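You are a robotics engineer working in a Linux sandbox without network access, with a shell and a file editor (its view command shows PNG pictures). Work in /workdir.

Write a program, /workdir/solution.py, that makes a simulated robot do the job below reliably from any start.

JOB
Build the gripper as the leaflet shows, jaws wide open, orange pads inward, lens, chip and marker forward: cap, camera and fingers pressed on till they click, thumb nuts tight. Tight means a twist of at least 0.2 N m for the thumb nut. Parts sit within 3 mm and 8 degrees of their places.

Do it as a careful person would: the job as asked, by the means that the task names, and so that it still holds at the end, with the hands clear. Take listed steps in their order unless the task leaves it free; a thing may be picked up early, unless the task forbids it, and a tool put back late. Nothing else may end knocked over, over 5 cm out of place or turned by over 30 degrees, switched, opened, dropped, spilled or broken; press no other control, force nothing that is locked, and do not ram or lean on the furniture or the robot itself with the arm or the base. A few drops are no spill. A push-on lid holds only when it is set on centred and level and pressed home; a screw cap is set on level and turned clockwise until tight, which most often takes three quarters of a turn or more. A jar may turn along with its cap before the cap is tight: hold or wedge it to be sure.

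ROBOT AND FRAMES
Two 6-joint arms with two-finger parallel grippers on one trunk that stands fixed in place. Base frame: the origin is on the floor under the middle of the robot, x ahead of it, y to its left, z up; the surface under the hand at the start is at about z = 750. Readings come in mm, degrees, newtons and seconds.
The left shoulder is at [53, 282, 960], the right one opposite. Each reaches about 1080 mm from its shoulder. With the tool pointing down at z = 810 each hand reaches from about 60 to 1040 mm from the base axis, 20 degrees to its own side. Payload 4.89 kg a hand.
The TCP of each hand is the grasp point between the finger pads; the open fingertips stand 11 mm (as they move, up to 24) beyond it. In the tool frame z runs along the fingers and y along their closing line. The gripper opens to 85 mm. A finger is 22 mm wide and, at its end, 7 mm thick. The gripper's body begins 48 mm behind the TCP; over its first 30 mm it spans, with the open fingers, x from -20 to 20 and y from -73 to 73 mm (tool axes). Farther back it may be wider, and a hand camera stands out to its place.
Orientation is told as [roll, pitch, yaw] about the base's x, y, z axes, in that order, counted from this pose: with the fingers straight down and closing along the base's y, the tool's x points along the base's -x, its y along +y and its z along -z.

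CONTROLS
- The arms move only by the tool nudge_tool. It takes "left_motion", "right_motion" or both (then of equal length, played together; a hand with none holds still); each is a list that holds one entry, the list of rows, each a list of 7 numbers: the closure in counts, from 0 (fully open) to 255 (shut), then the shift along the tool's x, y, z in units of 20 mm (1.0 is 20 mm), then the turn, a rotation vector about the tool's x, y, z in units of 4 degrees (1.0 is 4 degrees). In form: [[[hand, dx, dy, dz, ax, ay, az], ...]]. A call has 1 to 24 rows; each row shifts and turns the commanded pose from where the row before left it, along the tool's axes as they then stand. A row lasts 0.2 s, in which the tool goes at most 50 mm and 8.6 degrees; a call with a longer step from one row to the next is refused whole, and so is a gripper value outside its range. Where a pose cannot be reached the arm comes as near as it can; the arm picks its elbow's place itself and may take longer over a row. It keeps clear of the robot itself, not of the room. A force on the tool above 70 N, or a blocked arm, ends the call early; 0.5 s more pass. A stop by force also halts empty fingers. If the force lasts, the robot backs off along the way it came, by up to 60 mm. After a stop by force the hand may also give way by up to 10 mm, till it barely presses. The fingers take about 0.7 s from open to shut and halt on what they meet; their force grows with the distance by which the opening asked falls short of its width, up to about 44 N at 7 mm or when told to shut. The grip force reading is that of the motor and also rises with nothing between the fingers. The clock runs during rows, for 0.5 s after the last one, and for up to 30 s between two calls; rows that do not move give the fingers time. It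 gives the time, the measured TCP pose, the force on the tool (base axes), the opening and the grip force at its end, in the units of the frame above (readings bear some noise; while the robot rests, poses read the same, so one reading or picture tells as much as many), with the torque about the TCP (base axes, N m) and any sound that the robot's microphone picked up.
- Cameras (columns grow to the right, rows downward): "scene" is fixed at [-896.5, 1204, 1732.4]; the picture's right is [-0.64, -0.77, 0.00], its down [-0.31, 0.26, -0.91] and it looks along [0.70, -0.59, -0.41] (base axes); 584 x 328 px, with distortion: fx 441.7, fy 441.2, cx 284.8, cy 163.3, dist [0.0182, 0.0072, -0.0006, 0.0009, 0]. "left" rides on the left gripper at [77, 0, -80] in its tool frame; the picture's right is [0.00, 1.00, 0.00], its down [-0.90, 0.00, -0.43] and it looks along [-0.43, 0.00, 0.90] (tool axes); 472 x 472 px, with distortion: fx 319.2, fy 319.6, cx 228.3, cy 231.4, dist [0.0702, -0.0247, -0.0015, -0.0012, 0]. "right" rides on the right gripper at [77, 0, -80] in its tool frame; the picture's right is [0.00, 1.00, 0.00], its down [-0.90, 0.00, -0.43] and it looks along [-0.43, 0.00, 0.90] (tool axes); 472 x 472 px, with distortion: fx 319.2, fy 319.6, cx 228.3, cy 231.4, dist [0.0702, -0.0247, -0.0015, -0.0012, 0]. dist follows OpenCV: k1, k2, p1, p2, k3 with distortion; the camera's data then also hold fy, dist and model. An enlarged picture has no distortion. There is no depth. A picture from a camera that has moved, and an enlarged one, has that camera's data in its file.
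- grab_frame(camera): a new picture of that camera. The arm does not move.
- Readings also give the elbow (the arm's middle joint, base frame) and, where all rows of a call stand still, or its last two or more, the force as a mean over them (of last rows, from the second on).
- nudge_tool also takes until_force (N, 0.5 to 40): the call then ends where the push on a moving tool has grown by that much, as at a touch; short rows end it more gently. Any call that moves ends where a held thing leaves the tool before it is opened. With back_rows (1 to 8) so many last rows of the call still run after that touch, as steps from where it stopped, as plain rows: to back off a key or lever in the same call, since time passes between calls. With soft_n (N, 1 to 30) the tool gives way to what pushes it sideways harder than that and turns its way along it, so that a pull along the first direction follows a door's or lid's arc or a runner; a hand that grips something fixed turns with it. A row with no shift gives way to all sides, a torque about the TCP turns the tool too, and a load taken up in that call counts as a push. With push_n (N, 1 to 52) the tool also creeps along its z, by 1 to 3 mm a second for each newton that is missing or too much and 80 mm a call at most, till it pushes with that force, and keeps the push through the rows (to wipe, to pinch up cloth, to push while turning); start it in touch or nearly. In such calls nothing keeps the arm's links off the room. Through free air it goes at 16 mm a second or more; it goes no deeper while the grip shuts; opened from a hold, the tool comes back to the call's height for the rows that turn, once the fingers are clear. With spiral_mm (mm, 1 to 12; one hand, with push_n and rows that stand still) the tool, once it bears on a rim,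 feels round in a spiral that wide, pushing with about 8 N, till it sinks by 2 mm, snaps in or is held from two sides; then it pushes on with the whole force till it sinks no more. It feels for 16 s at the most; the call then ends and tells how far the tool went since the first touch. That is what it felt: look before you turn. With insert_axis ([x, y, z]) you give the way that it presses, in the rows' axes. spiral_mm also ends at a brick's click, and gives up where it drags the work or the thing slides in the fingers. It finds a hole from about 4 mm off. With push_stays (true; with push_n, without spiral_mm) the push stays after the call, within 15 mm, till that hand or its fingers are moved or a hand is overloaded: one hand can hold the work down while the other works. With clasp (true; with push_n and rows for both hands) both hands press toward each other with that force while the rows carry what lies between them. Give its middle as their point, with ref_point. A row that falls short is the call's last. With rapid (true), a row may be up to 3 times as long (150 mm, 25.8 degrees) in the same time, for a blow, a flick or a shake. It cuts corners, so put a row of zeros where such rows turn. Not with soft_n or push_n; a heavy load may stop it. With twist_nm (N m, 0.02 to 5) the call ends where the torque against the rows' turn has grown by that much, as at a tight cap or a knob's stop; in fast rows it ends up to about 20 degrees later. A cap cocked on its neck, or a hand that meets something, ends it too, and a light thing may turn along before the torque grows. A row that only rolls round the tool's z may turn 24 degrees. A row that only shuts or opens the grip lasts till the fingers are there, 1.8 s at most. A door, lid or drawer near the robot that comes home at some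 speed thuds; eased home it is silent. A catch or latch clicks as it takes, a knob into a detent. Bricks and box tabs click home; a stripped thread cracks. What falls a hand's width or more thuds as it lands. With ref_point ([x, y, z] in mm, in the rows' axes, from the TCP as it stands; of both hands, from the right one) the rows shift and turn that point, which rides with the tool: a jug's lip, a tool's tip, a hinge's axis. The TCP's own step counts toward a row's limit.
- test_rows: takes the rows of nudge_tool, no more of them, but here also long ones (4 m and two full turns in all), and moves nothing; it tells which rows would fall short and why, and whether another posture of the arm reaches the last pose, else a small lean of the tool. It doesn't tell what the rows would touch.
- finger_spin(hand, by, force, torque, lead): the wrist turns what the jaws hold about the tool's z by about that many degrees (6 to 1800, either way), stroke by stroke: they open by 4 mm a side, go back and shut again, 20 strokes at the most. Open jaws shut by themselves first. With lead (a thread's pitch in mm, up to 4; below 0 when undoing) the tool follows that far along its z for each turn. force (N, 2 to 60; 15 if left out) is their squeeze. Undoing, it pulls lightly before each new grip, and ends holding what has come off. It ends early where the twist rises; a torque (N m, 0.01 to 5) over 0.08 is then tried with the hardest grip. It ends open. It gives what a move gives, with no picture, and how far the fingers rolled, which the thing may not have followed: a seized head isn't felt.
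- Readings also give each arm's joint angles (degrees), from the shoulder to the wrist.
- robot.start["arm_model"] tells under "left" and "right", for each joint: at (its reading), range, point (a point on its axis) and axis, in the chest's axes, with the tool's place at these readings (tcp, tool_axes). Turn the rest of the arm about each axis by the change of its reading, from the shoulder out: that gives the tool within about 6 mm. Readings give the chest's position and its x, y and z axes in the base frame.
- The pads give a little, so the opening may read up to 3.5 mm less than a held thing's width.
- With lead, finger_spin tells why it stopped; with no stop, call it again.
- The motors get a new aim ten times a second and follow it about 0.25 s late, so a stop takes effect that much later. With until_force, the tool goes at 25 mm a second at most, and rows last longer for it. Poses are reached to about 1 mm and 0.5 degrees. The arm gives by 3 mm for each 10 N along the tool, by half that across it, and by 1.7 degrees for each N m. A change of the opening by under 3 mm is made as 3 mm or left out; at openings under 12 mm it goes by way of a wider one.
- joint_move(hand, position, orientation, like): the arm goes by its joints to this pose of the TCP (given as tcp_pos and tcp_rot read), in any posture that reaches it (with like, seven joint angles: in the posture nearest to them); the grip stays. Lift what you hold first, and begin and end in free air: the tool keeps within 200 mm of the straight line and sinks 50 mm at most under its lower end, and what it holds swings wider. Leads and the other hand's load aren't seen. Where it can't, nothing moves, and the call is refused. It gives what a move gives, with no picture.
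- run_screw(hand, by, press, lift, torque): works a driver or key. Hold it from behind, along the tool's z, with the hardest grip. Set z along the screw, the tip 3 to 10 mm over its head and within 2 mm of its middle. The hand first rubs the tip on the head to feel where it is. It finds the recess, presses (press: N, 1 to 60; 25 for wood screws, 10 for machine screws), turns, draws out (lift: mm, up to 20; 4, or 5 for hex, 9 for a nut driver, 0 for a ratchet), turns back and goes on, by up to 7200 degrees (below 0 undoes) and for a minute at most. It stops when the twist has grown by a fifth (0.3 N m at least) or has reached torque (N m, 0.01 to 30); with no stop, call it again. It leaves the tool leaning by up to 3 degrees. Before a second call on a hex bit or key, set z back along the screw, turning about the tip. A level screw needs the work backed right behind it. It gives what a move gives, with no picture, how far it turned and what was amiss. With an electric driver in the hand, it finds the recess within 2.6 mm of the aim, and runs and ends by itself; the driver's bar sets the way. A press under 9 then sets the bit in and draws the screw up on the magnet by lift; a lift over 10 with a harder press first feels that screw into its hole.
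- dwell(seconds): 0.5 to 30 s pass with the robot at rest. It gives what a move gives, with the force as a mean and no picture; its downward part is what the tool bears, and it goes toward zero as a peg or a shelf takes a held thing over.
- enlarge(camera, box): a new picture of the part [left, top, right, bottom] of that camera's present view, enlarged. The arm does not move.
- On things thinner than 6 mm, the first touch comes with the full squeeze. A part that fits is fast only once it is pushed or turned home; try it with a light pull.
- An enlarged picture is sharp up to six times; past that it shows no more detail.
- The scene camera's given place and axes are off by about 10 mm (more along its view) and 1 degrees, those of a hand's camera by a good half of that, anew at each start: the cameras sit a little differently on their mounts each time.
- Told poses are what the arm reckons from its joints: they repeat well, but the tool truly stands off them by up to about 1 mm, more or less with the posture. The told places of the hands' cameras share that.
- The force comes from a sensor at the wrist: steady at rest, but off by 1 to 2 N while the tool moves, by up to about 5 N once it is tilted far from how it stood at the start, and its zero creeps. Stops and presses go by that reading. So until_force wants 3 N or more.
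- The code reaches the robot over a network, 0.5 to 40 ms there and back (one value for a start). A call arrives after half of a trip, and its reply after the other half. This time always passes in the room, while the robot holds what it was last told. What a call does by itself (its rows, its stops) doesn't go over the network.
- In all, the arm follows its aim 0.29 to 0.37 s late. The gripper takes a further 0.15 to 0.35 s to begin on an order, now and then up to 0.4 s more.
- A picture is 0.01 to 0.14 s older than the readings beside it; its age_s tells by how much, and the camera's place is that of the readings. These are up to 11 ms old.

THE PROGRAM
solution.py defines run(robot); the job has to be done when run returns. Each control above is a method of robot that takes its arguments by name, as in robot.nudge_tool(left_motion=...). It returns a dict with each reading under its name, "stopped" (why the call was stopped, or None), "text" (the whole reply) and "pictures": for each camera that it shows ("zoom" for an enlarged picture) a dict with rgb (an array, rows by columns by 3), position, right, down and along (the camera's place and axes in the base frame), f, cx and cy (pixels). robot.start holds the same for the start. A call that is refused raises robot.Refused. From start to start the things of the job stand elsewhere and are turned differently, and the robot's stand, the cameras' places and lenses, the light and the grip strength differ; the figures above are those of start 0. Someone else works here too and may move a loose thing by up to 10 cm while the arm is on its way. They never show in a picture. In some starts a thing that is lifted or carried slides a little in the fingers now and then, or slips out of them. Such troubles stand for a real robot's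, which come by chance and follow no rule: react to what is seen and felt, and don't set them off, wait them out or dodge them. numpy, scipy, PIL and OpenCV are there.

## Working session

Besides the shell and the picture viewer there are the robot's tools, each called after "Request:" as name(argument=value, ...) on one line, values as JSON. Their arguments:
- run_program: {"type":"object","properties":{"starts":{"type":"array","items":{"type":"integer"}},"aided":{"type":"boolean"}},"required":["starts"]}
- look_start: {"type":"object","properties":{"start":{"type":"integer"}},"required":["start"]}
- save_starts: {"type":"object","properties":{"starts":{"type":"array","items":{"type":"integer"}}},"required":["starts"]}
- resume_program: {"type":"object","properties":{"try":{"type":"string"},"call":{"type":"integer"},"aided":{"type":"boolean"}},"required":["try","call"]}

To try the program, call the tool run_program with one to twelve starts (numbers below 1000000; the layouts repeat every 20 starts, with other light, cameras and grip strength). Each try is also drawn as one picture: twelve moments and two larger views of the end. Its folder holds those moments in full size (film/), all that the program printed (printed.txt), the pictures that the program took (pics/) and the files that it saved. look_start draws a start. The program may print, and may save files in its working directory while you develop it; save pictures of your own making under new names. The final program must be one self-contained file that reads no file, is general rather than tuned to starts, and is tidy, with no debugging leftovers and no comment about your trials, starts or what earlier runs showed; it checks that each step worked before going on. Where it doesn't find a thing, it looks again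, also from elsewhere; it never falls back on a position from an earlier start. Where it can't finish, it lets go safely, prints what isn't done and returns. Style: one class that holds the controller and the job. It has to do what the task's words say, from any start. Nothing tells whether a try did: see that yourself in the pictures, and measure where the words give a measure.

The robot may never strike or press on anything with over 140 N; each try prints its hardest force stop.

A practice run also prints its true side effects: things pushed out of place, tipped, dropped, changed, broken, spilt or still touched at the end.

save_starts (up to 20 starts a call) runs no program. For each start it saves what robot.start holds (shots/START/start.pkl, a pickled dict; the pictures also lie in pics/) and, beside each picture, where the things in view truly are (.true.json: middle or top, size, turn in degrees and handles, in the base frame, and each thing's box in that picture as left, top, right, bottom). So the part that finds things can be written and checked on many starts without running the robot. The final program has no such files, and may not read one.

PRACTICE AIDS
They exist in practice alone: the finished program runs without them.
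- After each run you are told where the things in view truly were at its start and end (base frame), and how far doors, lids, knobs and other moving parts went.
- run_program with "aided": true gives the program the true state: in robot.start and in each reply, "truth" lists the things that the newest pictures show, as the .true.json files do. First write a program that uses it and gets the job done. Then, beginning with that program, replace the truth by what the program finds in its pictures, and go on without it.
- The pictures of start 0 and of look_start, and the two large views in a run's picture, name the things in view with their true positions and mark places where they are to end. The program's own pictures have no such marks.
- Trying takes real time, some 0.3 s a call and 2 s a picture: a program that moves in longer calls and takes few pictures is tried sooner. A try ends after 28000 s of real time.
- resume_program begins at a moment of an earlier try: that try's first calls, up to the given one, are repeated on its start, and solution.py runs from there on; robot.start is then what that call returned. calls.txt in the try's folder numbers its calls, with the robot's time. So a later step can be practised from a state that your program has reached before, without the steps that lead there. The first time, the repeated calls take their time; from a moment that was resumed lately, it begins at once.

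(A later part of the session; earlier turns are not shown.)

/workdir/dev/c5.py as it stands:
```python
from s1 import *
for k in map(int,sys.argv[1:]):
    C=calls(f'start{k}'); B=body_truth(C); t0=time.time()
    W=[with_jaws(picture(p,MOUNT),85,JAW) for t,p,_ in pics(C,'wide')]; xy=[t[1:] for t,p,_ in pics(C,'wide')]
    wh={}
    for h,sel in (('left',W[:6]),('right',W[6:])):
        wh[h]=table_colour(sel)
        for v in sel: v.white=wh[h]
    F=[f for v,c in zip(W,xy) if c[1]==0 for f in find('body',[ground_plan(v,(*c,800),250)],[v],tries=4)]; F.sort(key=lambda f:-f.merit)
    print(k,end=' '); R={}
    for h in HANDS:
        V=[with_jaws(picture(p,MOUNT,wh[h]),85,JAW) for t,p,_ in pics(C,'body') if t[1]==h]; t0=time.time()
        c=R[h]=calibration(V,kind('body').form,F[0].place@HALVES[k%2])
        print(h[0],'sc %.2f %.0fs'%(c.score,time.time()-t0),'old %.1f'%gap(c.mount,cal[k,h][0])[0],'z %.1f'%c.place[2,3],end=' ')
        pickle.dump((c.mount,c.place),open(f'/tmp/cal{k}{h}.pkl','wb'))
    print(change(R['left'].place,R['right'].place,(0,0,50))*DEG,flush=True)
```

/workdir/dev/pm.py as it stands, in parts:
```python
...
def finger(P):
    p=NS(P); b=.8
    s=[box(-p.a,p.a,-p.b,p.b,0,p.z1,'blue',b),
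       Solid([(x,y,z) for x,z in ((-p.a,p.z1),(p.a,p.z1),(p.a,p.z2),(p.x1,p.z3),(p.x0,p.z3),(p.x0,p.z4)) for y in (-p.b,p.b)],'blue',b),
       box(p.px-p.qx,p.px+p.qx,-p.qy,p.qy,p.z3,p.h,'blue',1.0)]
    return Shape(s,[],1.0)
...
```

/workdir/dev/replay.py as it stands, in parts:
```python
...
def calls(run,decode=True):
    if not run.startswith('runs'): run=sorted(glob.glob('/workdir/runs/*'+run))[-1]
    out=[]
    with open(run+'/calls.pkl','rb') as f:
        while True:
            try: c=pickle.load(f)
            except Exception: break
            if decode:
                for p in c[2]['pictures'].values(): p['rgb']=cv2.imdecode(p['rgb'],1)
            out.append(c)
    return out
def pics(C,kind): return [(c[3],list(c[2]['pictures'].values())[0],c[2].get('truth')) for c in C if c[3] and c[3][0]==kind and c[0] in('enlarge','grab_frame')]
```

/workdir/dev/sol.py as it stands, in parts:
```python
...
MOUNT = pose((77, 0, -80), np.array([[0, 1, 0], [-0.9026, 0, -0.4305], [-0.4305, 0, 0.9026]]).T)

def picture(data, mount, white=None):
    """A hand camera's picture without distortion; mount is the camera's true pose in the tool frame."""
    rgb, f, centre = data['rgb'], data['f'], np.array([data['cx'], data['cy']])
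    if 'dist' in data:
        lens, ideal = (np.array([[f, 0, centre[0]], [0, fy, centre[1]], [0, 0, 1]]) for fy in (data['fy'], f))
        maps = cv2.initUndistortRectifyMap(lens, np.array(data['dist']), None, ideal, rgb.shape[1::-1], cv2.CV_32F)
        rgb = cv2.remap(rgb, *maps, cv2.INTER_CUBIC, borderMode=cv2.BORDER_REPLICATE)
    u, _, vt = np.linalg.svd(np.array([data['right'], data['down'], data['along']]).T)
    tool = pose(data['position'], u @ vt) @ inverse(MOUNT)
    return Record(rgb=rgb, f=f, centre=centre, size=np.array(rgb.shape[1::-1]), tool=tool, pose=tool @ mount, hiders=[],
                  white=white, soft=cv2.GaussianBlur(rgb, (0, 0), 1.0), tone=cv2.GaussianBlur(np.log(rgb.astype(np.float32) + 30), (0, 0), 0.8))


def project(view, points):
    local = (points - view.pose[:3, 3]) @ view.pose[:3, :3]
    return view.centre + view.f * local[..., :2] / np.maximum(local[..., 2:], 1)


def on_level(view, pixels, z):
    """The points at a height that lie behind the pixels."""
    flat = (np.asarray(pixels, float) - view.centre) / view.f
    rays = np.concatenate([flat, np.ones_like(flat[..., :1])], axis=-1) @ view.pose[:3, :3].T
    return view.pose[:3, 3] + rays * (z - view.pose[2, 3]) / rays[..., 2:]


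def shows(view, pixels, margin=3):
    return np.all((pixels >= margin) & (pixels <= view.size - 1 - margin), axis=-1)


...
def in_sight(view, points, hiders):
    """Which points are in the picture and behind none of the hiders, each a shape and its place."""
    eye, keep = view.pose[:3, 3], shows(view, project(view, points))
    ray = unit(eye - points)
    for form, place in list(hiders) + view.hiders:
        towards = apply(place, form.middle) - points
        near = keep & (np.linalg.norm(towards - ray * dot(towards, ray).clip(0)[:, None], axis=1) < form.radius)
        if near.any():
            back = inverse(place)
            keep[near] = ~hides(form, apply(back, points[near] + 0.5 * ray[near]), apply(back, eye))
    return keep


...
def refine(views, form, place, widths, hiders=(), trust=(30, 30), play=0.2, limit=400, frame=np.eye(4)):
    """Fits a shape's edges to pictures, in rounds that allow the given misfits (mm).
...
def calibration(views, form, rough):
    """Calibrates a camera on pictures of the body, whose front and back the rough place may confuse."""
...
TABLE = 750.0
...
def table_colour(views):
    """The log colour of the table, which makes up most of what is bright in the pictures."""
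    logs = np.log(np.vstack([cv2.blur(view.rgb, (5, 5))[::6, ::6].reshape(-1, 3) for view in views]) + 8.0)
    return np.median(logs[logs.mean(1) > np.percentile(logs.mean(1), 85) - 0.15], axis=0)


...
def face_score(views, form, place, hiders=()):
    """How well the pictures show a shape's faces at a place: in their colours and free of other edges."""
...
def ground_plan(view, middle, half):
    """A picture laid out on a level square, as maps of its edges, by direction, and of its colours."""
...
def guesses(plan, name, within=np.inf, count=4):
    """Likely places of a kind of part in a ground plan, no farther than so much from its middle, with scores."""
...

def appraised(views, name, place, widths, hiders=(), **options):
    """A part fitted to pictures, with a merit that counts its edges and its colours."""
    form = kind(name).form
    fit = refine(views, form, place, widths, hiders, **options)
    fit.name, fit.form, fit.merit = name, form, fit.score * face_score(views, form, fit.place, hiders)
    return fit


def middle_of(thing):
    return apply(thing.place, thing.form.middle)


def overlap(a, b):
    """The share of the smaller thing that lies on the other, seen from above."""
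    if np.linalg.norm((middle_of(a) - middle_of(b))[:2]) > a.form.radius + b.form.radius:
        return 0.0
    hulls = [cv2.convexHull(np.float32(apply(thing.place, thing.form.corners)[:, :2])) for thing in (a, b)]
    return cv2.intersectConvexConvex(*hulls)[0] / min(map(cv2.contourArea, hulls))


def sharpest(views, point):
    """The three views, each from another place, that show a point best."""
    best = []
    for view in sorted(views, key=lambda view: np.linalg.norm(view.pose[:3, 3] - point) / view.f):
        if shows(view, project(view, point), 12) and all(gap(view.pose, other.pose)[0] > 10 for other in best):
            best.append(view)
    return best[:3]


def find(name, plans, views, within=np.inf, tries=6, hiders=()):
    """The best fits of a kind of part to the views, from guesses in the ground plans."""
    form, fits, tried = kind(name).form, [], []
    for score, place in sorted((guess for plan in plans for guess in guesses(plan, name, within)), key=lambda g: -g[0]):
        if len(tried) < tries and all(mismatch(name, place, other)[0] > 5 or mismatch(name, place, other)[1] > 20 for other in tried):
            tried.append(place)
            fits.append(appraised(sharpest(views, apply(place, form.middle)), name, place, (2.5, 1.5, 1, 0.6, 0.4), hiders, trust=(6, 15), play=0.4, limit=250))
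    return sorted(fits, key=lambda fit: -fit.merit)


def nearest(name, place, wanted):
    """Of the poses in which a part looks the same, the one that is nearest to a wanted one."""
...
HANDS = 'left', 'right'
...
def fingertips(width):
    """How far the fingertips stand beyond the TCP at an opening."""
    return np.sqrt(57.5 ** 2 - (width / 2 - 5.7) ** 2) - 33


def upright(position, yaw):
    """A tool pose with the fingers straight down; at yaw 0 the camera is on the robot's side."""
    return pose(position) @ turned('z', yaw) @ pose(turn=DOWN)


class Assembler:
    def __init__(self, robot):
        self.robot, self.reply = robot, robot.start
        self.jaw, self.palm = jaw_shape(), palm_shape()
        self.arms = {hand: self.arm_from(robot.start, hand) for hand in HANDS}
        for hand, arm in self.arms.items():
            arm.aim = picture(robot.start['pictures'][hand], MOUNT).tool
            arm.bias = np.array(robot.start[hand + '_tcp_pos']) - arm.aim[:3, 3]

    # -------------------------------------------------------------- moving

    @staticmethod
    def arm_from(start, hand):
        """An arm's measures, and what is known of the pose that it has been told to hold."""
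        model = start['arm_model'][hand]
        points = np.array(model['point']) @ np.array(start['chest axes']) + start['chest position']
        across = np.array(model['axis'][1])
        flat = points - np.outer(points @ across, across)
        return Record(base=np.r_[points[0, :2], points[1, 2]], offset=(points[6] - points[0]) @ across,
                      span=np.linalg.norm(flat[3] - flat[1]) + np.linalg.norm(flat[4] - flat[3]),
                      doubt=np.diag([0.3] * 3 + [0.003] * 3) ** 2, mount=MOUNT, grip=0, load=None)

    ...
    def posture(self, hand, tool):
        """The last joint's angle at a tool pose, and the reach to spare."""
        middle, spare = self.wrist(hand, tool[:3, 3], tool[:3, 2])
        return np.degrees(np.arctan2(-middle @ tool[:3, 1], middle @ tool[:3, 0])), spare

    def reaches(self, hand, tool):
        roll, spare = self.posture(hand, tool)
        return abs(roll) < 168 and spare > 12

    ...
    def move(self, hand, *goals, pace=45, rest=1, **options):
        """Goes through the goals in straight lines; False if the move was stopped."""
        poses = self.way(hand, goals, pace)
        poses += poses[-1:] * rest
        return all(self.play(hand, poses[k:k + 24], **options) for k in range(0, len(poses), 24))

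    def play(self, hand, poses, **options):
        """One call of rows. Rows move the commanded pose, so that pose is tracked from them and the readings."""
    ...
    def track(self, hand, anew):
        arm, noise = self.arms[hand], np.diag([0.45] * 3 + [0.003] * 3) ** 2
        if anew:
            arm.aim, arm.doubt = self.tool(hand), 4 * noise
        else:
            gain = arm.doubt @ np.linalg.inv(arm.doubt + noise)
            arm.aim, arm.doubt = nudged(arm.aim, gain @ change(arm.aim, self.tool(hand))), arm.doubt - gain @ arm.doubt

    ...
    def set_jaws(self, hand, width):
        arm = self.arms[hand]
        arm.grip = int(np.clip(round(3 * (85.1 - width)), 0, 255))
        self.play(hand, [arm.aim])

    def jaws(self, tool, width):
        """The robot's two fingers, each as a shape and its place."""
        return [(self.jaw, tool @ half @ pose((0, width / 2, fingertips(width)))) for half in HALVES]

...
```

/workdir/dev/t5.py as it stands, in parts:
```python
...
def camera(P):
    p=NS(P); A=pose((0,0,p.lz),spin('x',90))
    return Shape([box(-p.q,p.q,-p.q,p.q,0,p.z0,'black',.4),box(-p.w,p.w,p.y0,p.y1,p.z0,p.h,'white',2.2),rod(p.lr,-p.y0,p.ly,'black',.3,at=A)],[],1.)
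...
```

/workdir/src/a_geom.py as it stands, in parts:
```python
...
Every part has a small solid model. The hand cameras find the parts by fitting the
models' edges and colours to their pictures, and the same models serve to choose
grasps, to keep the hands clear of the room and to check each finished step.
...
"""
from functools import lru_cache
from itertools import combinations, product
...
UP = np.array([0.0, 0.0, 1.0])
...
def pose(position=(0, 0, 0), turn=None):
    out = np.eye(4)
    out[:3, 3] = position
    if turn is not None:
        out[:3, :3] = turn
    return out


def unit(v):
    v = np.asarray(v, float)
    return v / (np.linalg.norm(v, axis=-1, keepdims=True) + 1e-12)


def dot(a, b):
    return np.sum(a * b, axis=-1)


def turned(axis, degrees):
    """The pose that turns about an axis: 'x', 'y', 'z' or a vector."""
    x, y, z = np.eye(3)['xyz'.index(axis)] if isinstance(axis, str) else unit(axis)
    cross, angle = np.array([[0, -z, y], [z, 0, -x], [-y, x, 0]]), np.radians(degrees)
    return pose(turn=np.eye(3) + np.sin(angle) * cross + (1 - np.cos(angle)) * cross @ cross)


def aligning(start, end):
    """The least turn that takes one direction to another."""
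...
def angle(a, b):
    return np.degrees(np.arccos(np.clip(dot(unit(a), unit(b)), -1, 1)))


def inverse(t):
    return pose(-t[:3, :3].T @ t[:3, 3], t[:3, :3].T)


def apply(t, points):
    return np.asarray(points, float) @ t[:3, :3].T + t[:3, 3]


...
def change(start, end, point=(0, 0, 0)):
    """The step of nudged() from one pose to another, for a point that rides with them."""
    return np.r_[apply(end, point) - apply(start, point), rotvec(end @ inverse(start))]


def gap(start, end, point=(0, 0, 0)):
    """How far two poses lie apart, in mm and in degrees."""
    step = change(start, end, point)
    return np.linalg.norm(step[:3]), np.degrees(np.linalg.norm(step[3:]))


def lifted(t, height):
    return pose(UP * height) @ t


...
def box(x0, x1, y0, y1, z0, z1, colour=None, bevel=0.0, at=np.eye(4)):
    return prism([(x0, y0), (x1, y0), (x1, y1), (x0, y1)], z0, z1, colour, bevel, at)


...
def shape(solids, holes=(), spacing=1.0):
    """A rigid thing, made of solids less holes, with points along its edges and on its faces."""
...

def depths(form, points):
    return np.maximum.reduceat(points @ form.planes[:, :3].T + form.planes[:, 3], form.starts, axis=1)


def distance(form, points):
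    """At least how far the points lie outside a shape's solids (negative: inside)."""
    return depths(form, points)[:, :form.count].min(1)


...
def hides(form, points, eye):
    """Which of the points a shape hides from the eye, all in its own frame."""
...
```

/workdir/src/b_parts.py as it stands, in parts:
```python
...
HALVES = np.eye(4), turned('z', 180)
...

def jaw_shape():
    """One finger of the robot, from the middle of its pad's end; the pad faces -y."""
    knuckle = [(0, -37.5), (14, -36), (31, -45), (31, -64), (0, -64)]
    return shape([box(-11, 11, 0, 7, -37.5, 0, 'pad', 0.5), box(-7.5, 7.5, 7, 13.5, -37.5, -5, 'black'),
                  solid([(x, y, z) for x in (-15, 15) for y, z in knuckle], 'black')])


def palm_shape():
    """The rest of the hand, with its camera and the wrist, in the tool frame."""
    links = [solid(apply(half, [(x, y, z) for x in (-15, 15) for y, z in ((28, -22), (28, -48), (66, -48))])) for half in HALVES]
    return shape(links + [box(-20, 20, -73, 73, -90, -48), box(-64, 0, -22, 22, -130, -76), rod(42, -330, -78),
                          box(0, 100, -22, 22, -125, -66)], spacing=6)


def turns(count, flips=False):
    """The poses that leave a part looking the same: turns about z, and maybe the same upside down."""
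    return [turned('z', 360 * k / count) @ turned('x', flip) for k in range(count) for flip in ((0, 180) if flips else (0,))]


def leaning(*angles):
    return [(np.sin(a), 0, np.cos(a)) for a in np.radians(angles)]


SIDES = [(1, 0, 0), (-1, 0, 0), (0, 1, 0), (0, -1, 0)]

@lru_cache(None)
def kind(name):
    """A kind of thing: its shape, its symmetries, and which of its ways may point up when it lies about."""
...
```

```bash
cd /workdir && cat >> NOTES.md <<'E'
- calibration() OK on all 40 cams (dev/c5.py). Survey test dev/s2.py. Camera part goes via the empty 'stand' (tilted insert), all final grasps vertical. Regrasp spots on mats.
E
python3 - <<'E'
p='src/b_parts.py'; s=open(p).read()
a=s.index('@lru_cache(None)\ndef kind')
s=s[:a]+'''def across(*bearings):
    return [(np.cos(a), np.sin(a), 0) for a in np.radians(bearings)]


@lru_cache(None)
def kind(name):
    """A kind of thing: its shape, its symmetries, and which of its ways may point up when it lies about."""
    build, symmetries, rests = {
        'body': (body_shape, turns(1), leaning(0)),
        'mat': (mat_shape, turns(4), leaning(0)),
        'stand': (stand_shape, turns(4), leaning(0)),
        'motor': (motor_shape, turns(4), leaning(0, 90, 145)),
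        'roller': (roller_shape, turns(24, True), leaning(0, 45, 90)),
        'pinion': (pinion_shape, turns(4, True), leaning(0, 30)),
        'rack': (rack_shape, turns(1), leaning(0) + [(0, -1, 0), (0.3, 0.3, -1), (0, 1, 0)]),
        'cover': (cover_shape, turns(2, True), leaning(0) + [(0, 1, 0)]),
        'cap': (cap_shape, turns(24), leaning(0, 40, 90, 140, 180)),
        'nut': (nut_shape, turns(24), leaning(0, 40, 90, 140, 180)),
        'camera': (camera_shape, turns(1), SIDES[:2] + [(0, 1, 0.25), (0, -1, 0.07)] + leaning(0)),
        'tile': (tile_shape, turns(1), leaning(0) + SIDES[2:]),
        'card': (card_shape, turns(1), leaning(0) + SIDES[2:]),
        'finger': (finger_shape, turns(1), SIDES[2:] + [(1, 0, 0.2), (-1, 0, 0.3)] + leaning(0)),
        'tip': (tip_shape, turns(1), leaning(0, 180, 45, -45) + SIDES + [(0, 1, 1), (0, -1, 1)]),
    }[name]
    form = build()
    centre = pose(UP * form.middle[2])
    return Record(form=form, symmetries=[centre @ turn @ inverse(centre) for turn in symmetries], rests=unit(rests),
                  round=len(symmetries) >= 24, fixed=name in ('body', 'mat', 'stand'))


# Where a part can be held, the best way first: the point between the pads, their closing line and the width.
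HOLDS = {
    'motor': [((0, 0, 16), (0, 1, 0), 42)],
    'roller': [((0, 0, 6.15), (0, 1, 0), 15.7), ((0, 0, 6.15), UP, 12.3)],
    'pinion': [((0, 0, 6), line, 33.7) for line in across(15, 45, 75)],
    'rack': [((0, 0, 22), (0, 1, 0), 12), ((0, 0, 22), (1, 0, 0), 12), ((0, 4, 6), (1, 0, 0), 24), ((0, 9.65, 6), (0, 1, 0), 37.3)],
    'cover': [((x, 0, 4.9), (0, 1, 0), 28) for x in (0, 20)] + [((20, 0, 4.9), UP, 9.8)],
    'cap': [((0, 0, 7), (0, 1, 0), 21), ((0, 0, 7), UP, 14)],
    'nut': [((0, 0, 10), (0, 1, 0), 26.6), ((0, 0, 7.5), UP, 15)],
    'camera': [((0, 0, 76), (1, 0, 0), 34), ((0, -4, 76), (0, 1, 0), 28), ((0, 0, 45), (1, 0, 0), 12), ((0, 0, 45), (0, 1, 0), 12)],
    'tile': [((0, 0, 50), (0, 1, 0), 4), ((0, 0, 44), (1, 0, 0), 40)],
    'card': [((0, 0, 50), (0, 1, 0), 4), ((0, 0, 44), (1, 0, 0), 40)],
    'finger': [((-5, 0, 42), (0, 1, 0), 22), ((-8, 0, 62), (1, 0, 0), 8), ((0, 0, 13), (1, 0, 0), 22)],
    'tip': [((0, 0, 18), (0, 1, 0), 22.8), ((-1.25, 0, 18), (1, 0, 0), 19.5)]}


def step(label, name, carrier, position, entry, yaw=0, click=False, early=0):
    """A part's seat on what carries it; entry is how deep it goes in, early how far above the seat it is let go."""
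    return Record(label=label, name=name, carrier=carrier, seat=pose(position) @ turned('z', yaw),
                  entry=entry, click=click, early=early)


STEPS = [
    step('motor', 'motor', 'body', (0, 0, 22), 24),
    step('front roller', 'roller', 'body', (0, -37, 46), 32),
    step('rear roller', 'roller', 'body', (0, 37, 46), 32),
    step('pinion', 'pinion', 'motor', (0, 0, 24), 21),
    step('front rack', 'rack', 'body', (-62.83, 0, 46), 13, yaw=180),
    step('rear rack', 'rack', 'body', (62.83, 0, 46), 13),
    step('front cover', 'cover', 'body', (0, -37, 59), 19),
    step('rear cover', 'cover', 'body', (0, 37, 59), 19),
    step('cap', 'cap', 'motor', (0, 0, 36.5), 8.5, click=True),
    step('front nut', 'nut', 'body', (0, -37, 68.8), 9.2),
    step('rear nut', 'nut', 'body', (0, 37, 68.8), 9.2),
    step('marker tile', 'tile', 'body', (-45, -54.9, 21.5), 24.5, early=5),
    step('driver card', 'card', 'body', (45, -54.9, 21.5), 24.5, early=5),
    step('camera', 'camera', 'body', (0, 63, 27), 19, click=True),
    step('left finger', 'finger', 'front rack', (0, 0, 12), 20, click=True),
    step('right finger', 'finger', 'rear rack', (0, 0, 12), 20, click=True),
    step('left fingertip', 'tip', 'left finger', (-8, 0, 52), 20),
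    step('right fingertip', 'tip', 'right finger', (-8, 0, 52), 20)]

# The camera cannot stand by itself, so it is set upright in its stand on the mat.
PARKING = step('camera in its stand', 'camera', 'stand', (0, 0, 0), 22)


'''
open(p,'w').write(s)

p='src/c_vision.py'; s=open(p).read()
a=s.index('def picture'); b=s.index('def project')
s=s[:a]+'''def picture(data, mount=MOUNT, shift=(0, 0, 0), white=None):
    """A hand camera's picture without distortion.

    mount is the camera's true pose on the hand, shift the error of the arm's told place
    and white the table's colour in this camera.
    """
    rgb, f, centre = data['rgb'], data['f'], np.array([data['cx'], data['cy']])
    if 'dist' in data:
        lens, ideal = (np.array([[f, 0, centre[0]], [0, fy, centre[1]], [0, 0, 1]]) for fy in (data['fy'], f))
        maps = cv2.initUndistortRectifyMap(lens, np.array(data['dist']), None, ideal, rgb.shape[1::-1], cv2.CV_32F)
        rgb = cv2.remap(rgb, *maps, cv2.INTER_CUBIC, borderMode=cv2.BORDER_REPLICATE)
    u, _, vt = np.linalg.svd(np.array([data['right'], data['down'], data['along']]).T)
    tool = pose(np.add(data['position'], shift), u @ vt) @ inverse(MOUNT)
    return Record(rgb=rgb, f=f, centre=centre, size=np.array(rgb.shape[1::-1]), tool=tool, pose=tool @ mount, hiders=[],
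                  white=white, soft=cv2.GaussianBlur(rgb, (0, 0), 1.0),
                  tone=cv2.GaussianBlur(np.log(rgb.astype(np.float32) + 30), (0, 0), 0.8))


'''+s[b:]
s=s.replace('''    """Which points are in the picture and behind none of the hiders, each a shape and its place."""''','''    """Which points are in the picture and behind none of the hiders."""''')
s=s.replace('''    for form, place in list(hiders) + view.hiders:
        towards = apply(place, form.middle) - points
        near = keep & (np.linalg.norm(towards - ray * dot(towards, ray).clip(0)[:, None], axis=1) < form.radius)
        if near.any():
            back = inverse(place)
            keep[near] = ~hides(form, apply''','''    for other in list(hiders) + view.hiders:
        towards = middle_of(other) - points
        near = keep & (np.linalg.norm(towards - ray * dot(towards, ray).clip(0)[:, None], axis=1) < other.form.radius)
        if near.any():
            back = inverse(other.place)
            keep[near] = ~hides(other.form, apply''')
open(p,'w').write(s)

p='src/c_vision2.py'; s=open(p).read()
a=s.index('def appraised')
s=s[:a]+'''def appraised(views, name, place, widths, hiders=(), **options):
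    """A part fitted to pictures, with a merit that counts its edges and its faces."""
    form = kind(name).form
    fit = refine(views, form, place, widths, hiders, **options)
    return Record(name=name, form=form, place=fit.place, merit=fit.score * face_score(views, form, fit.place, hiders))


def overlap(a, b):
    """The share of the smaller thing that lies on the other, seen from above."""
    if np.linalg.norm((middle_of(a) - middle_of(b))[:2]) > a.form.radius + b.form.radius:
        return 0.0
    hulls = [cv2.convexHull(np.float32(apply(thing.place, thing.form.corners)[:, :2])) for thing in (a, b)]
    return cv2.intersectConvexConvex(*hulls)[0] / min(map(cv2.contourArea, hulls))


def nearest(name, place, wanted):
    """Of the poses in which a part looks the same, the one that is nearest to a wanted one."""
    best = max((place @ same for same in kind(name).symmetries), key=lambda other: np.sum(other[:3, :3] * wanted[:3, :3]))
    if kind(name).round:
        best[:3, :3] = aligning(wanted[:3, 2], best[:3, 2])[:3, :3] @ wanted[:3, :3]
    return best


def mismatch(name, place, wanted):
    return gap(nearest(name, place, wanted), wanted, kind(name).form.middle)


def height_over_floor(points, mats):
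    """How far the lowest of the points lies above the table or the mat under it."""
    floor = np.full(len(points), TABLE)
    for mat in mats:
        floor[np.abs(apply(inverse(mat.place), points)[:, :2]).max(1) < 120] += 8
    return (points[:, 2] - floor).min()


def rested(form, place, mats):
    return lifted(place, -height_over_floor(apply(place, form.edges.point), mats))


def sharpest(views, point):
    """The three views, each from another place, that show a point best."""
    best = []
    for view in sorted(views, key=lambda view: np.linalg.norm(view.pose[:3, 3] - point) / view.f):
        if shows(view, project(view, point), 12) and all(gap(view.pose, other.pose)[0] > 10 for other in best):
            best.append(view)
    return best[:3]


def find(name, plans, views, mats=(), within=np.inf, tries=6, hiders=(), widths=(2.5, 1.5, 1, 0.6, 0.4)):
    """The best fits of a kind of part to the views, from guesses in the ground plans."""
    form, fits, tried = kind(name).form, [], []
    trust = (10, 10, 0.5, 0.1, 0.1, 10) if kind(name).fixed else (6, 15)
    for _, place in sorted((guess for plan in plans for guess in guesses(plan, name, within)), key=lambda guess: -guess[0]):
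        place = rested(form, place, mats)
        if len(tried) < tries and not any(np.all(np.less(mismatch(name, place, other), (5, 20))) for other in tried):
            tried.append(place)
            near = sharpest(views, apply(place, form.middle))
            fits.append(appraised(near, name, place, widths, hiders, trust=trust, play=0.4, limit=250))
    return sorted(fits, key=lambda fit: -fit.merit)


def shared_points(a, b):
    """The points above the table that two pictures share, from their features."""
    finder = cv2.SIFT_create()
    (keys_a, looks_a), (keys_b, looks_b) = (finder.detectAndCompute(view.rgb, None) for view in (a, b))
    if min(len(keys_a), len(keys_b)) < 2:
        return np.zeros((0, 3))
    pairs = [best for best, second in cv2.BFMatcher().knnMatch(looks_a, looks_b, k=2) if best.distance < 0.8 * second.distance]
    eye_a, eye_b = a.pose[:3, 3], b.pose[:3, 3]
    ray_a = unit(on_level(a, np.reshape([keys_a[pair.queryIdx].pt for pair in pairs], (-1, 2)), TABLE) - eye_a)
    ray_b = unit(on_level(b, np.reshape([keys_b[pair.trainIdx].pt for pair in pairs], (-1, 2)), TABLE) - eye_b)
    normal = np.cross(ray_a, ray_b)
    met = eye_a + ray_a * (dot(np.cross(eye_b - eye_a, ray_b), normal) / (dot(normal, normal) + 1e-9))[:, None]
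    return met[(np.abs(unit(normal) @ (eye_b - eye_a)) < 3) & (np.abs(met[:, 2] - TABLE - 200) < 180)]


def leaflet_board(views):
    """The leaning board with the leaflet, as an obstacle, or None."""
    points = np.vstack([shared_points(a, b) for a, b in zip(views, views[1:])])
    if len(points) < 30:
        return None
    a, b, c = points[np.random.default_rng(0).integers(len(points), size=(3, 500))]
    normals = unit(np.cross(b - a, c - a))
    on_plane = (np.abs(points @ normals.T - dot(normals, a)) < 4) & (np.abs(normals[:, 0]) > 0.5)
    points = points[on_plane[:, on_plane.sum(0).argmax()]]
    if len(points) < 30:
        return None
    middle = points.mean(0)
    back = np.linalg.svd(points - middle)[2][2]
    back *= np.sign(back[0])
    side = unit(np.cross(UP, back))
    place = pose(middle, np.c_[back, side, np.cross(back, side)])
    local = np.sort(apply(inverse(place), points), axis=0)
    form = shape([box(0, 120, local[1, 1] - 40, local[-2, 1] + 40, -300, local[-2, 2] + 40)], spacing=40)
    return Record(name='leaflet', form=form, place=place)


'''
open(p,'w').write(s)

p='src/a_geom.py'; s=open(p).read()
s=s.replace('''def depths(''','''def middle_of(thing):
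    """The middle of a thing: a record with a shape (form) and its place."""
    return apply(thing.place, thing.form.middle)


def depths(''')
open(p,'w').write(s)

p='src/d_robot.py'; s=open(p).read()
s=s.replace('''class Assembler:
    def __init__(self, robot):
        self.robot, self.reply = robot, robot.start
        self.jaw, self.palm = jaw_shape(), palm_shape()
''','''def tilt_of(tool):
    return angle(tool[:3, 2], -UP)


def drawn_back(tool, distance):
    return tool @ pose(-distance * UP)


def jaws(tool, width):
    """The robot's two fingers, as things."""
    return [Record(form=jaw_shape(), place=tool @ half @ pose((0, width / 2, fingertips(width)))) for half in HALVES]


@lru_cache(None)
def hand_points(width):
    """Points over the hand at an opening, in the tool frame, and the room that each should be left."""
    jaw, palm = jaw_shape(), palm_shape()
    skin = np.vstack([jaw.edges.point[::2], jaw.faces.point[::2]])
    skin = skin[(skin[:, 2] > -15) | (np.arange(len(skin)) % 4 == 0)]
    points = np.vstack([apply(finger.place, np.vstack([skin, jaw.corners])) for finger in jaws(np.eye(4), width)]
                       + [palm.edges.point[::2], palm.faces.point[::2]])
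    return points, np.clip(-0.06 * points[:, 2], 0, 15)


def clearance(points, margins, things):
    """The least room between points and things. The table and the mats may come 2 mm nearer."""
    least = (points[:, 2] - margins).min() - TABLE + 2
    for thing in things:
        offsets = points - middle_of(thing)
        near = np.einsum('ij,ij->i', offsets, offsets) < (thing.form.radius + 25) ** 2
        if near.any():
            room = distance(thing.form, apply(inverse(thing.place), points[near])) - margins[near]
            least = min(least, room.min() + 2 * (thing.name == 'mat'))
    return least


def room_for(tool, width, things):
    points, margins = hand_points(round(width))
    return clearance(apply(tool, points), margins, things)


@lru_cache(None)
def grasps(name):
    """Ways to hold a kind of part, the best first, each with the tool's pose in the part's frame."""
    out = []
    for rank, (point, line, width) in enumerate(HOLDS[name]):
        pointing = np.array([1.0, 0, 0]) if line[2] else -UP
        frame = pose(point, np.c_[np.cross(line, pointing), line, pointing])
        for lean, depth, half in product(np.arange(-180, 180, 7.5), (8, 6, 4, 2, 0, -1.5), HALVES):
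            tool = frame @ turned('y', lean) @ half @ pose(UP * (depth - fingertips(width)))
            out.append(Record(tool=tool, width=width, cost=0.5 * rank + 0.04 * (8 - depth) ** 2))
    return sorted(out, key=lambda grasp: grasp.cost)


def fits_hand(name, grasp):
    """Whether nothing of a part but the faces that are gripped is in the hand's way."""
    return distance(kind(name).form, apply(grasp.tool, hand_points(np.ceil(grasp.width) + 2)[0])).min() > 0.6


class Assembler:
    def __init__(self, robot):
        self.robot, self.reply = robot, robot.start
        self.fixtures, self.loose, self.built = [], [], {}
''')
s=s.replace("picture(robot.start['pictures'][hand], MOUNT).tool","picture(robot.start['pictures'][hand]).tool")
s=s.replace("mount=MOUNT, grip=0, load=None)","mount=MOUNT, shift=np.zeros(3), white=None, grip=0, load=None)")
a=s.index("    def jaws(self, tool, width):")
s=s[:a]+'''    def things(self, but=None):
        """All that stands in the room, but one thing."""
        return [thing for thing in self.fixtures + self.loose + list(self.built.values()) if thing is not but]

    def free(self, hand, tool, room):
        """Whether the hand, with what it holds, can be at a pose with so much room around it."""
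        things, load = self.things(), self.arms[hand].load
        return (self.reaches(hand, tool) and room_for(tool, self.width(hand), things) > room
                and (not load or clearance(apply(tool @ load.place, load.form.edges.point[::2]),
                                           np.zeros(len(load.form.edges.point[::2])), things) > room))

    def travel(self, hand, goal):
        """Takes the hand to a pose in free air, over and round what is in the way."""
        start = self.arms[hand].aim
        for rise, back in sorted(product((0, 25, 60, 110, 180, 260), (0, 70, 150)), key=sum):
            top = max(start[2, 3], goal[2, 3]) + rise
            over = [pose((-back, 0, top - end[2, 3])) @ end for end in (start, goal)]
            goals = [end for end, was in zip(over, (start, goal)) if gap(end, was)[0] > 1] + [goal]
            way = [tool for tool in self.way(hand, goals, 20) if min(gap(tool, start)[0], gap(tool, goal)[0]) > 15]
            if all(self.free(hand, tool, 10) for tool in way):
                if not self.move(hand, *goals):
                    raise RuntimeError('the hand was stopped on its way')
                return
        raise RuntimeError('there is no free way for the hand')

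    def park(self, hand):
        side = 1 if hand == 'left' else -1
        goal = upright((500, 520 * side, 1130), 90 * side)
        if gap(self.arms[hand].aim, goal)[0] > 5:
            self.travel(hand, goal)

    def take_turn(self, hand):
        """Makes room for one hand."""
        self.park(HANDS[1 - HANDS.index(hand)])

    # -------------------------------------------------------------- looking

    def look(self, hand, point=None, radius=None):
        """A picture from where the hand is: all of it, or enlarged round a point."""
        arm = self.arms[hand]
        if point is None:
            data = self.robot.grab_frame(camera=hand)['pictures'][hand]
        else:
            whole = self.robot.start['pictures'][hand]
            local = apply(inverse(self.tool(hand) @ arm.mount), point)
            size = whole['rgb'].shape[0]
            half = np.clip(whole['f'] * radius * np.linalg.norm(local) / local[2] ** 2, size / 12, size / 2)
            middle = np.clip([whole['cx'], whole['cy']] + whole['f'] * local[:2] / local[2], half, size - half)
            data = self.robot.enlarge(camera=hand, box=np.r_[middle - half, middle + half].tolist())['pictures']['zoom']
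        view = picture(data, arm.mount, arm.shift, arm.white)
        view.hand, view.hiders = hand, jaws(view.tool, self.width(hand))
        arm.bias += 0.2 * (self.tool(hand)[:3, 3] - view.tool[:3, 3])
        return view

'''
open(p,'w').write(s)
p='src/b_parts.py'; s=open(p).read()
s=s.replace("def jaw_shape():","@lru_cache(None)\ndef jaw_shape():").replace("def palm_shape():","@lru_cache(None)\ndef palm_shape():")
open(p,'w').write(s)
E
cat > src/e_job.py <<'E'
    def scan(self, variant=0):
        """Pictures of the whole table from above: for each square a wide one and a sharp one."""
        squares = []
        for hand, side, places in (('right', -1, ((500, -450), (740, -450), (740, -225), (500, -225))),
                                   ('left', 1, ((500, 450), (740, 450), (740, 225), (740, 0), (500, 0), (500, 225)))):
            self.take_turn(hand)
            turn = upright((0, 0, 0), side * (90 - 45 * (variant % 3))) @ turned('y', 13)
            for place in np.add(places, 40 * np.sin([1.6 * variant, 2.4 * variant])):
                self.travel(hand, pose(np.r_[place, 1230] - apply(turn, MOUNT[:3, 3])) @ turn)
                squares.append(Record(place=place, wide=self.look(hand), sharp=self.look(hand, (*place, 760), 165)))
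        return squares

    def see_leaflet(self):
        """Pictures of the leaflet from the front, from places that lie side by side."""
        views = []
        for y in 110, 0, -110:
            self.travel('left', upright((520, y, 1150), 0) @ turned('y', -15))
            views.append(self.look('left'))
        return views

    def calibrate(self, hand, rough):
        """Finds how the hand's camera truly sits, from pictures of the body."""
        side, centre = 1 if hand == 'left' else -1, middle_of(rough)
        self.take_turn(hand)
        views = []
        for yaw, tilt in (130, 0), (90, 10), (60, 22), (10, -18), (0, 0), (-50, -15):
            for away, less in product((220, 260, 300), (1, 0.5, 0)):
                turn = upright((0, 0, 0), side * yaw) @ turned('y', tilt * less)
                tool = pose(centre - apply(turn @ MOUNT, away * UP)) @ turn
                if self.free(hand, tool, 35):
                    self.travel(hand, tool)
                    views.append(self.look(hand, centre, 100))
                    break
        found = calibration(views, rough.form, rough.place) if len(views) > 3 else None
        if not found or found.score < 0.45:
            raise RuntimeError('the %s camera could not be calibrated on the body' % hand)
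        return found

    def prepare(self, variant):
        """Finds the body, calibrates both cameras on it, and then finds all else."""
        for hand in HANDS:
            self.move(hand, lifted(self.arms[hand].aim, max(0, 1130 - self.arms[hand].aim[2, 3])))
        squares, front = self.scan(variant), self.see_leaflet()
        views = front + [view for square in squares for view in (square.wide, square.sharp)]
        for hand, arm in self.arms.items():
            arm.white = table_colour([square.sharp for square in squares if square.sharp.hand == hand])
        for view in views:
            view.white = self.arms[view.hand].white
        fits = [fit for square in squares if abs(square.place[1]) < 300
                for fit in find('body', [ground_plan(square.wide, (*square.place, 800), 250)], [square.wide], tries=4)]
        if not fits:
            raise RuntimeError('the body is not in sight')
        body = self.built['body'] = max(fits, key=lambda fit: fit.merit)
        self.fixtures = [board for board in [leaflet_board(front)] if board]
        found = {hand: self.calibrate(hand, body) for hand in HANDS}
        centre = np.r_[np.mean([one.place[:2, 3] for one in found.values()], axis=0), TABLE]
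        body.place = pose(centre, found['left'].place[:3, :3])
        for hand, arm in self.arms.items():
            shift = centre - found[hand].place[:3, 3]
            arm.mount, arm.shift, arm.bias, arm.aim = found[hand].mount, arm.shift + shift, arm.bias - shift, pose(shift) @ arm.aim
            for view in views:
                if view.hand == hand:
                    view.pose = pose(shift) @ view.tool @ arm.mount
        self.fixtures = [board for board in [leaflet_board(front)] if board]
        self.find_mats(squares)
        self.take_stock(squares)

    def find_mats(self, squares):
        views = [view for square in squares for view in (square.wide, square.sharp)]
        plans = [ground_plan(square.wide, (*square.place, TABLE + 8), 330) for square in squares if 150 < abs(square.place[1]) < 300]
        for fit in find('mat', plans, views, tries=8):
            if fit.merit > 0.35 and all(overlap(fit, mat) < 0.05 for mat in self.named('mat')):
                self.fixtures.append(fit)
        if len(self.named('mat')) < 2:
            raise RuntimeError('the mats are not in sight')

    def named(self, name):
        return [thing for thing in self.fixtures + self.loose if thing.name == name]

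    def take_stock(self, squares):
        """Finds the parts that are not yet built in, and the stand."""
        views = [view for square in squares for view in (square.wide, square.sharp)]
        plans = [ground_plan(square.sharp, (*square.place, TABLE + 15), 175) for square in squares]
        wanted = Counter(todo.name for todo in STEPS if todo.label not in self.built)
        wanted['stand'] = 1 - len(self.named('stand'))
        fits = [fit for name in +wanted for fit in find(name, plans, views, self.named('mat'), tries=4 + 4 * wanted[name])]
        self.loose = []
        for fit in sorted(fits, key=lambda fit: -fit.merit * fit.form.radius ** 0.3):
            others = [thing for thing in self.things() if thing.name not in ('mat', 'leaflet', 'stand')]
            if wanted[fit.name] > 0 and fit.merit > 0.2 and all(overlap(fit, other) < 0.4 for other in others):
                wanted[fit.name] -= 1
                (self.fixtures if fit.name == 'stand' else self.loose).append(fit)

    def close_views(self, hand, point, radius):
        """Three near pictures of a point: one from above and two from the sides."""
        arm, rays = self.arms[hand], np.array([(-0.12, 0, 1), (-0.5, 0.42, 1), (-0.5, -0.42, 1)])
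        roll = self.posture(hand, arm.aim)[0]
        turns_near = sorted((upright(point, yaw) for yaw in range(0, 360, 20)),
                            key=lambda turn: abs(self.posture(hand, turn)[0] - 0.7 * roll))
        for height, turn in product((190, 240, 300), turns_near):
            tools = [turn @ pose(-height * ray - arm.mount[:3, 3]) for ray in rays]
            if all(self.free(hand, tool, 20) for tool in tools):
                views = []
                for tool in tools:
                    self.travel(hand, tool)
                    views.append(self.look(hand, point, radius))
                return views
        raise RuntimeError('there is no room to look from near')

    def inspect(self, hand, part):
        """Looks at a loose part from near and puts its place right; the pictures, or None if it is not there."""
        point, mats = middle_of(part), self.named('mat')
        radius = max(50, part.form.radius + 25)
        views = self.close_views(hand, point, radius)
        hiders = [other for other in self.things(part) if other.name != 'mat' and overlap(part, other) < 0.4]
        fits = find(part.name, [ground_plan(views[0], point, radius + 20)], views, mats, 25, 8, hiders)
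        fits = [appraised(views, part.name, fit.place, (1.2, 0.8, 0.4, 0.25, 0.2), hiders, trust=(4, 10)) for fit in fits[:3] + [part]]
        best = max(fits, key=lambda fit: fit.merit)
        self.note('inspect', part.name, [round(f.merit, 2) for f in fits], best.place[:3, 3], angle(best.place[:3, 2], UP), 'floor', height_over_floor(apply(best.place, best.form.edges.point), mats), views=views, items=[best])
        if best.merit < 0.3:
            return None
        part.place, part.merit = best.place, best.merit
        return views

    def locate(self, name):
        """A loose part of a kind, the hand on its side, and near pictures of it."""
        for variant in range(4):
            for part in sorted(self.named(name), key=lambda part: (not hasattr(part, 'handled'), angle(part.place[:3, 2], UP) // 30, -part.merit)):
                hand = 'left' if middle_of(part)[1] > self.built['body'].place[1, 3] / 2 else 'right'
                self.take_turn(hand)
                self.set_jaws(hand, 85)
                views = self.inspect(hand, part)
                if views:
                    return part, hand, views
                self.loose = [other for other in self.loose if other is not part]
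            self.take_stock(self.scan(variant))
        raise LookupError('no %s is in sight' % name)

    # -------------------------------------------------------------- planning

    def easiest(self, hand, tools, width, things):
        """Of the poses for a grasp, the one that suits the arm and leaves the hand most room, or None."""
        best = None
        efforts = [(tilt_of(tool) / 40) ** 2 + (self.posture(hand, tool)[0] / 150) ** 2 for tool in tools]
        for effort, tool in sorted(zip(efforts, tools), key=lambda pair: pair[0]):
            if best and effort >= best.cost or tilt_of(tool) > 62:
                continue
            if self.reaches(hand, tool) and self.reaches(hand, drawn_back(tool, 45)) and room_for(tool, width, things) > 2.9 - 1.9:
                for opening in width + 11, width + 6:
                    room = min(room_for(drawn_back(tool, back), opening, things) for back in (0, 20))
                    cost = effort + (opening < width + 11) + 0.8 * max(0, 4 - room) ** 2
                    if room > 1 and height_over_floor(apply(tool, hand_points(round(width))[0]), self.named('mat')) > 0.9 and (not best or cost < best.cost):
                        best = Record(tool=tool, opening=opening, cost=cost)
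        return best

    def lying(self, part):
        """A part's place as it is to be gripped: level if it nearly is, and a round part with its y level."""
        place, middle = part.place, middle_of(part)
        for way in np.vstack([place[:3, :3].T, -place[:3, :3].T]):
            if angle(way, UP) < 3:
                place = pose(middle) @ aligning(way, UP) @ pose(-middle) @ place
        if kind(part.name).round and 1 < angle(place[:3, 2], UP) < 179:
            level = unit(np.cross(UP, place[:3, 2]))
            place = pose(place[:3, 3], np.c_[np.cross(level, place[:3, 2]), level, place[:3, 2]])
        return place

    def transfer(self, hand, part, goals, lean):
        """The best grasp that serves where a part lies and at one of the goals, leaning there by no more than so much."""
        things, symmetries, best = self.things(part), kind(part.name).symmetries, None
        places = [self.lying(part) @ same for same in symmetries]
        for grasp in grasps(part.name):
            if best and grasp.cost >= best.cost:
                break
            picks = [tool for tool in (place @ grasp.tool for place in places) if tilt_of(tool) < 62 and abs(tool[2, 1]) < 0.75]
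            puts = [tool for tool in (goal @ grasp.tool for goal in goals) if tilt_of(tool) < lean]
            if picks and puts and fits_hand(part.name, grasp):
                pick = self.easiest(hand, picks, grasp.width, things)
                put = pick and self.easiest(hand, puts, grasp.width, things)
                if put and (not best or grasp.cost + pick.cost + put.cost < best.cost):
                    best = Record(grasp=grasp, pick=pick, put=put, cost=grasp.cost + pick.cost + put.cost)
        return best

    def seat(self, todo):
        carrier = self.built.get(todo.carrier) or self.named(todo.carrier)[0]
        return carrier.place @ todo.seat

    def seats(self, todo):
        """The poses that a part may have in its seat as it is let go."""
        seat = lifted(self.seat(todo), todo.early)
        return [seat @ same for same in (turns(4) if todo is PARKING else kind(todo.name).symmetries)]

    def resting_places(self, hand, part, up):
        """Poses on free spots of the mats in which a part has one of its ways up."""
        mats, shoulder = self.named('mat'), self.arms[hand].base
        others = np.vstack([apply(thing.place, thing.form.edges.point[::5]) for thing in self.things(part) if thing.name != 'mat'])
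        reach = 95 - 0.6 * part.form.radius
        spots = np.vstack([apply(mat.place, [(x, y, 8) for x, y in product(np.linspace(-reach, reach, 7), repeat=2)]) for mat in mats])
        room = cKDTree(others[:, :2]).query(spots[:, :2])[0] - part.form.radius
        appeal = np.minimum(room, 60) - 0.05 * np.linalg.norm(spots - middle_of(part), axis=1) - 0.05 * np.abs(spots[:, 0] - 600)
        places = []
        for best in np.argsort(-appeal):
            if len(places) < 24 and room[best] > 12 and all(np.linalg.norm(spots[best, :2] - place[:2, 3]) > 70 for place in places):
                lying = aligning(up, UP) @ pose(-part.form.middle)
                towards = np.degrees(np.arctan2(*(shoulder - spots[best])[1::-1]) - np.arctan2(*lying[1::-1, 2]))
                yaws = range(0, 360, 45) if up[2] > 0.9 else (towards - 30, towards, towards + 30)
                places += [lifted(rested(part.form, pose(spots[best]) @ turned('z', yaw) @ lying, mats), 2) for yaw in yaws]
        return places

    def plan(self, hand, part, todo):
        """The next move for a part: to its seat if one grasp serves, else to where it can be gripped anew."""
        plan = self.transfer(hand, part, self.seats(todo), 5)
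        if plan:
            plan.todo = todo
            return plan
        if part.name == 'camera' and self.named('stand'):
            plan = self.transfer(hand, part, self.seats(PARKING), 55)
            if plan:
                plan.todo = PARKING
                return plan
        now_up = self.lying(part)[2, :3]
        side = np.array(max(SIDES, key=lambda way: now_up @ way), float)
        for up in ([] if part.name == 'camera' else [UP]) + [side]:
            plan = self.transfer(hand, part, self.resting_places(hand, part, up), 62)
            if plan:
                plan.todo = None
                return plan
        raise RuntimeError('no grasp of the %s is free' % part.name)

    # -------------------------------------------------------------- handling

    def pick(self, hand, part, plan, views):
        """Grips a part as planned, after a last look at it, and lifts it."""
        arm, grasp, was = self.arms[hand], plan.grasp, part.place
        self.travel(hand, drawn_back(plan.pick.tool, 45))
        view = self.look(hand, middle_of(part), max(35, part.form.radius + 10))
        hiders = [other for other in self.things(part) if other.name != 'mat']
        fit = appraised([view], part.name, was, (1.2, 0.6, 0.3, 0.2), hiders, trust=(1.5, 2))
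        self.note('pregrasp', round(fit.merit, 2), change(was, fit.place, part.form.middle), views=[view], items=[fit])
        if fit.merit < 0.2:
            raise RuntimeError('the %s has been moved' % part.name)
        shift = middle_of(fit) - middle_of(part)
        tool = pose(shift) @ plan.pick.tool
        self.set_jaws(hand, plan.pick.opening)
        self.move(hand, drawn_back(tool, 25), rest=0)
        if not self.move(hand, tool, pace=5, until_force=6):
            off = gap(self.tool(hand), tool)[0]
            self.note('  descent stopped', off)
            if off > 2.5:
                self.move(hand, drawn_back(tool, 45))
                raise RuntimeError('the fingers met something on their way to the %s' % part.name)
        self.set_jaws(hand, grasp.width - 8)
        self.note('  grip', self.width(hand), grasp.width, self.reply[hand + '_finger_force'], self.reply[hand + '_ft_force'])
        if not -4 < self.width(hand) - grasp.width < 2.5:
            self.set_jaws(hand, plan.pick.opening)
            self.move(hand, drawn_back(tool, 45))
            raise RuntimeError('the fingers missed the %s' % part.name)
        self.loose = [other for other in self.loose if other is not part]
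        arm.load = Record(name=part.name, form=part.form, place=inverse(grasp.tool), width=self.width(hand))
        self.move(hand, lifted(arm.aim, 35), pace=15)

    def see_load(self, hand, view):
        """Puts right where the part sits in the hand, from a picture."""
        load = self.arms[hand].load
        fit = appraised([view], load.name, view.tool @ load.place, (2, 1.2, 0.6, 0.3, 0.2), self.things(), play=0.01,
                        trust=(2, 0.4, 0.6, 0.8, 4, 0.8), frame=view.tool, limit=600)
        self.note('  load', round(fit.merit, 2), change(load.place, inverse(view.tool) @ fit.place, load.form.middle), views=[view], items=[fit])
        if fit.merit < 0.15:
            raise RuntimeError('the %s is not where it was gripped' % load.name)
        load.place = inverse(view.tool) @ fit.place
        return fit

    def let_go(self, hand, opening):
        """Opens the fingers a little and draws them back; the part that they held, where it was left."""
        arm = self.arms[hand]
        part = Record(name=arm.load.name, form=arm.load.form, place=self.tool(hand) @ arm.load.place, merit=1, handled=True)
        self.set_jaws(hand, opening)
        arm.load = None
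        self.move(hand, drawn_back(arm.aim, 15), drawn_back(arm.aim, 50), pace=15)
        return part

    def put_down(self, hand, put):
        arm = self.arms[hand]
        goal = put.tool @ arm.load.place
        self.travel(hand, lifted(put.tool, 25))
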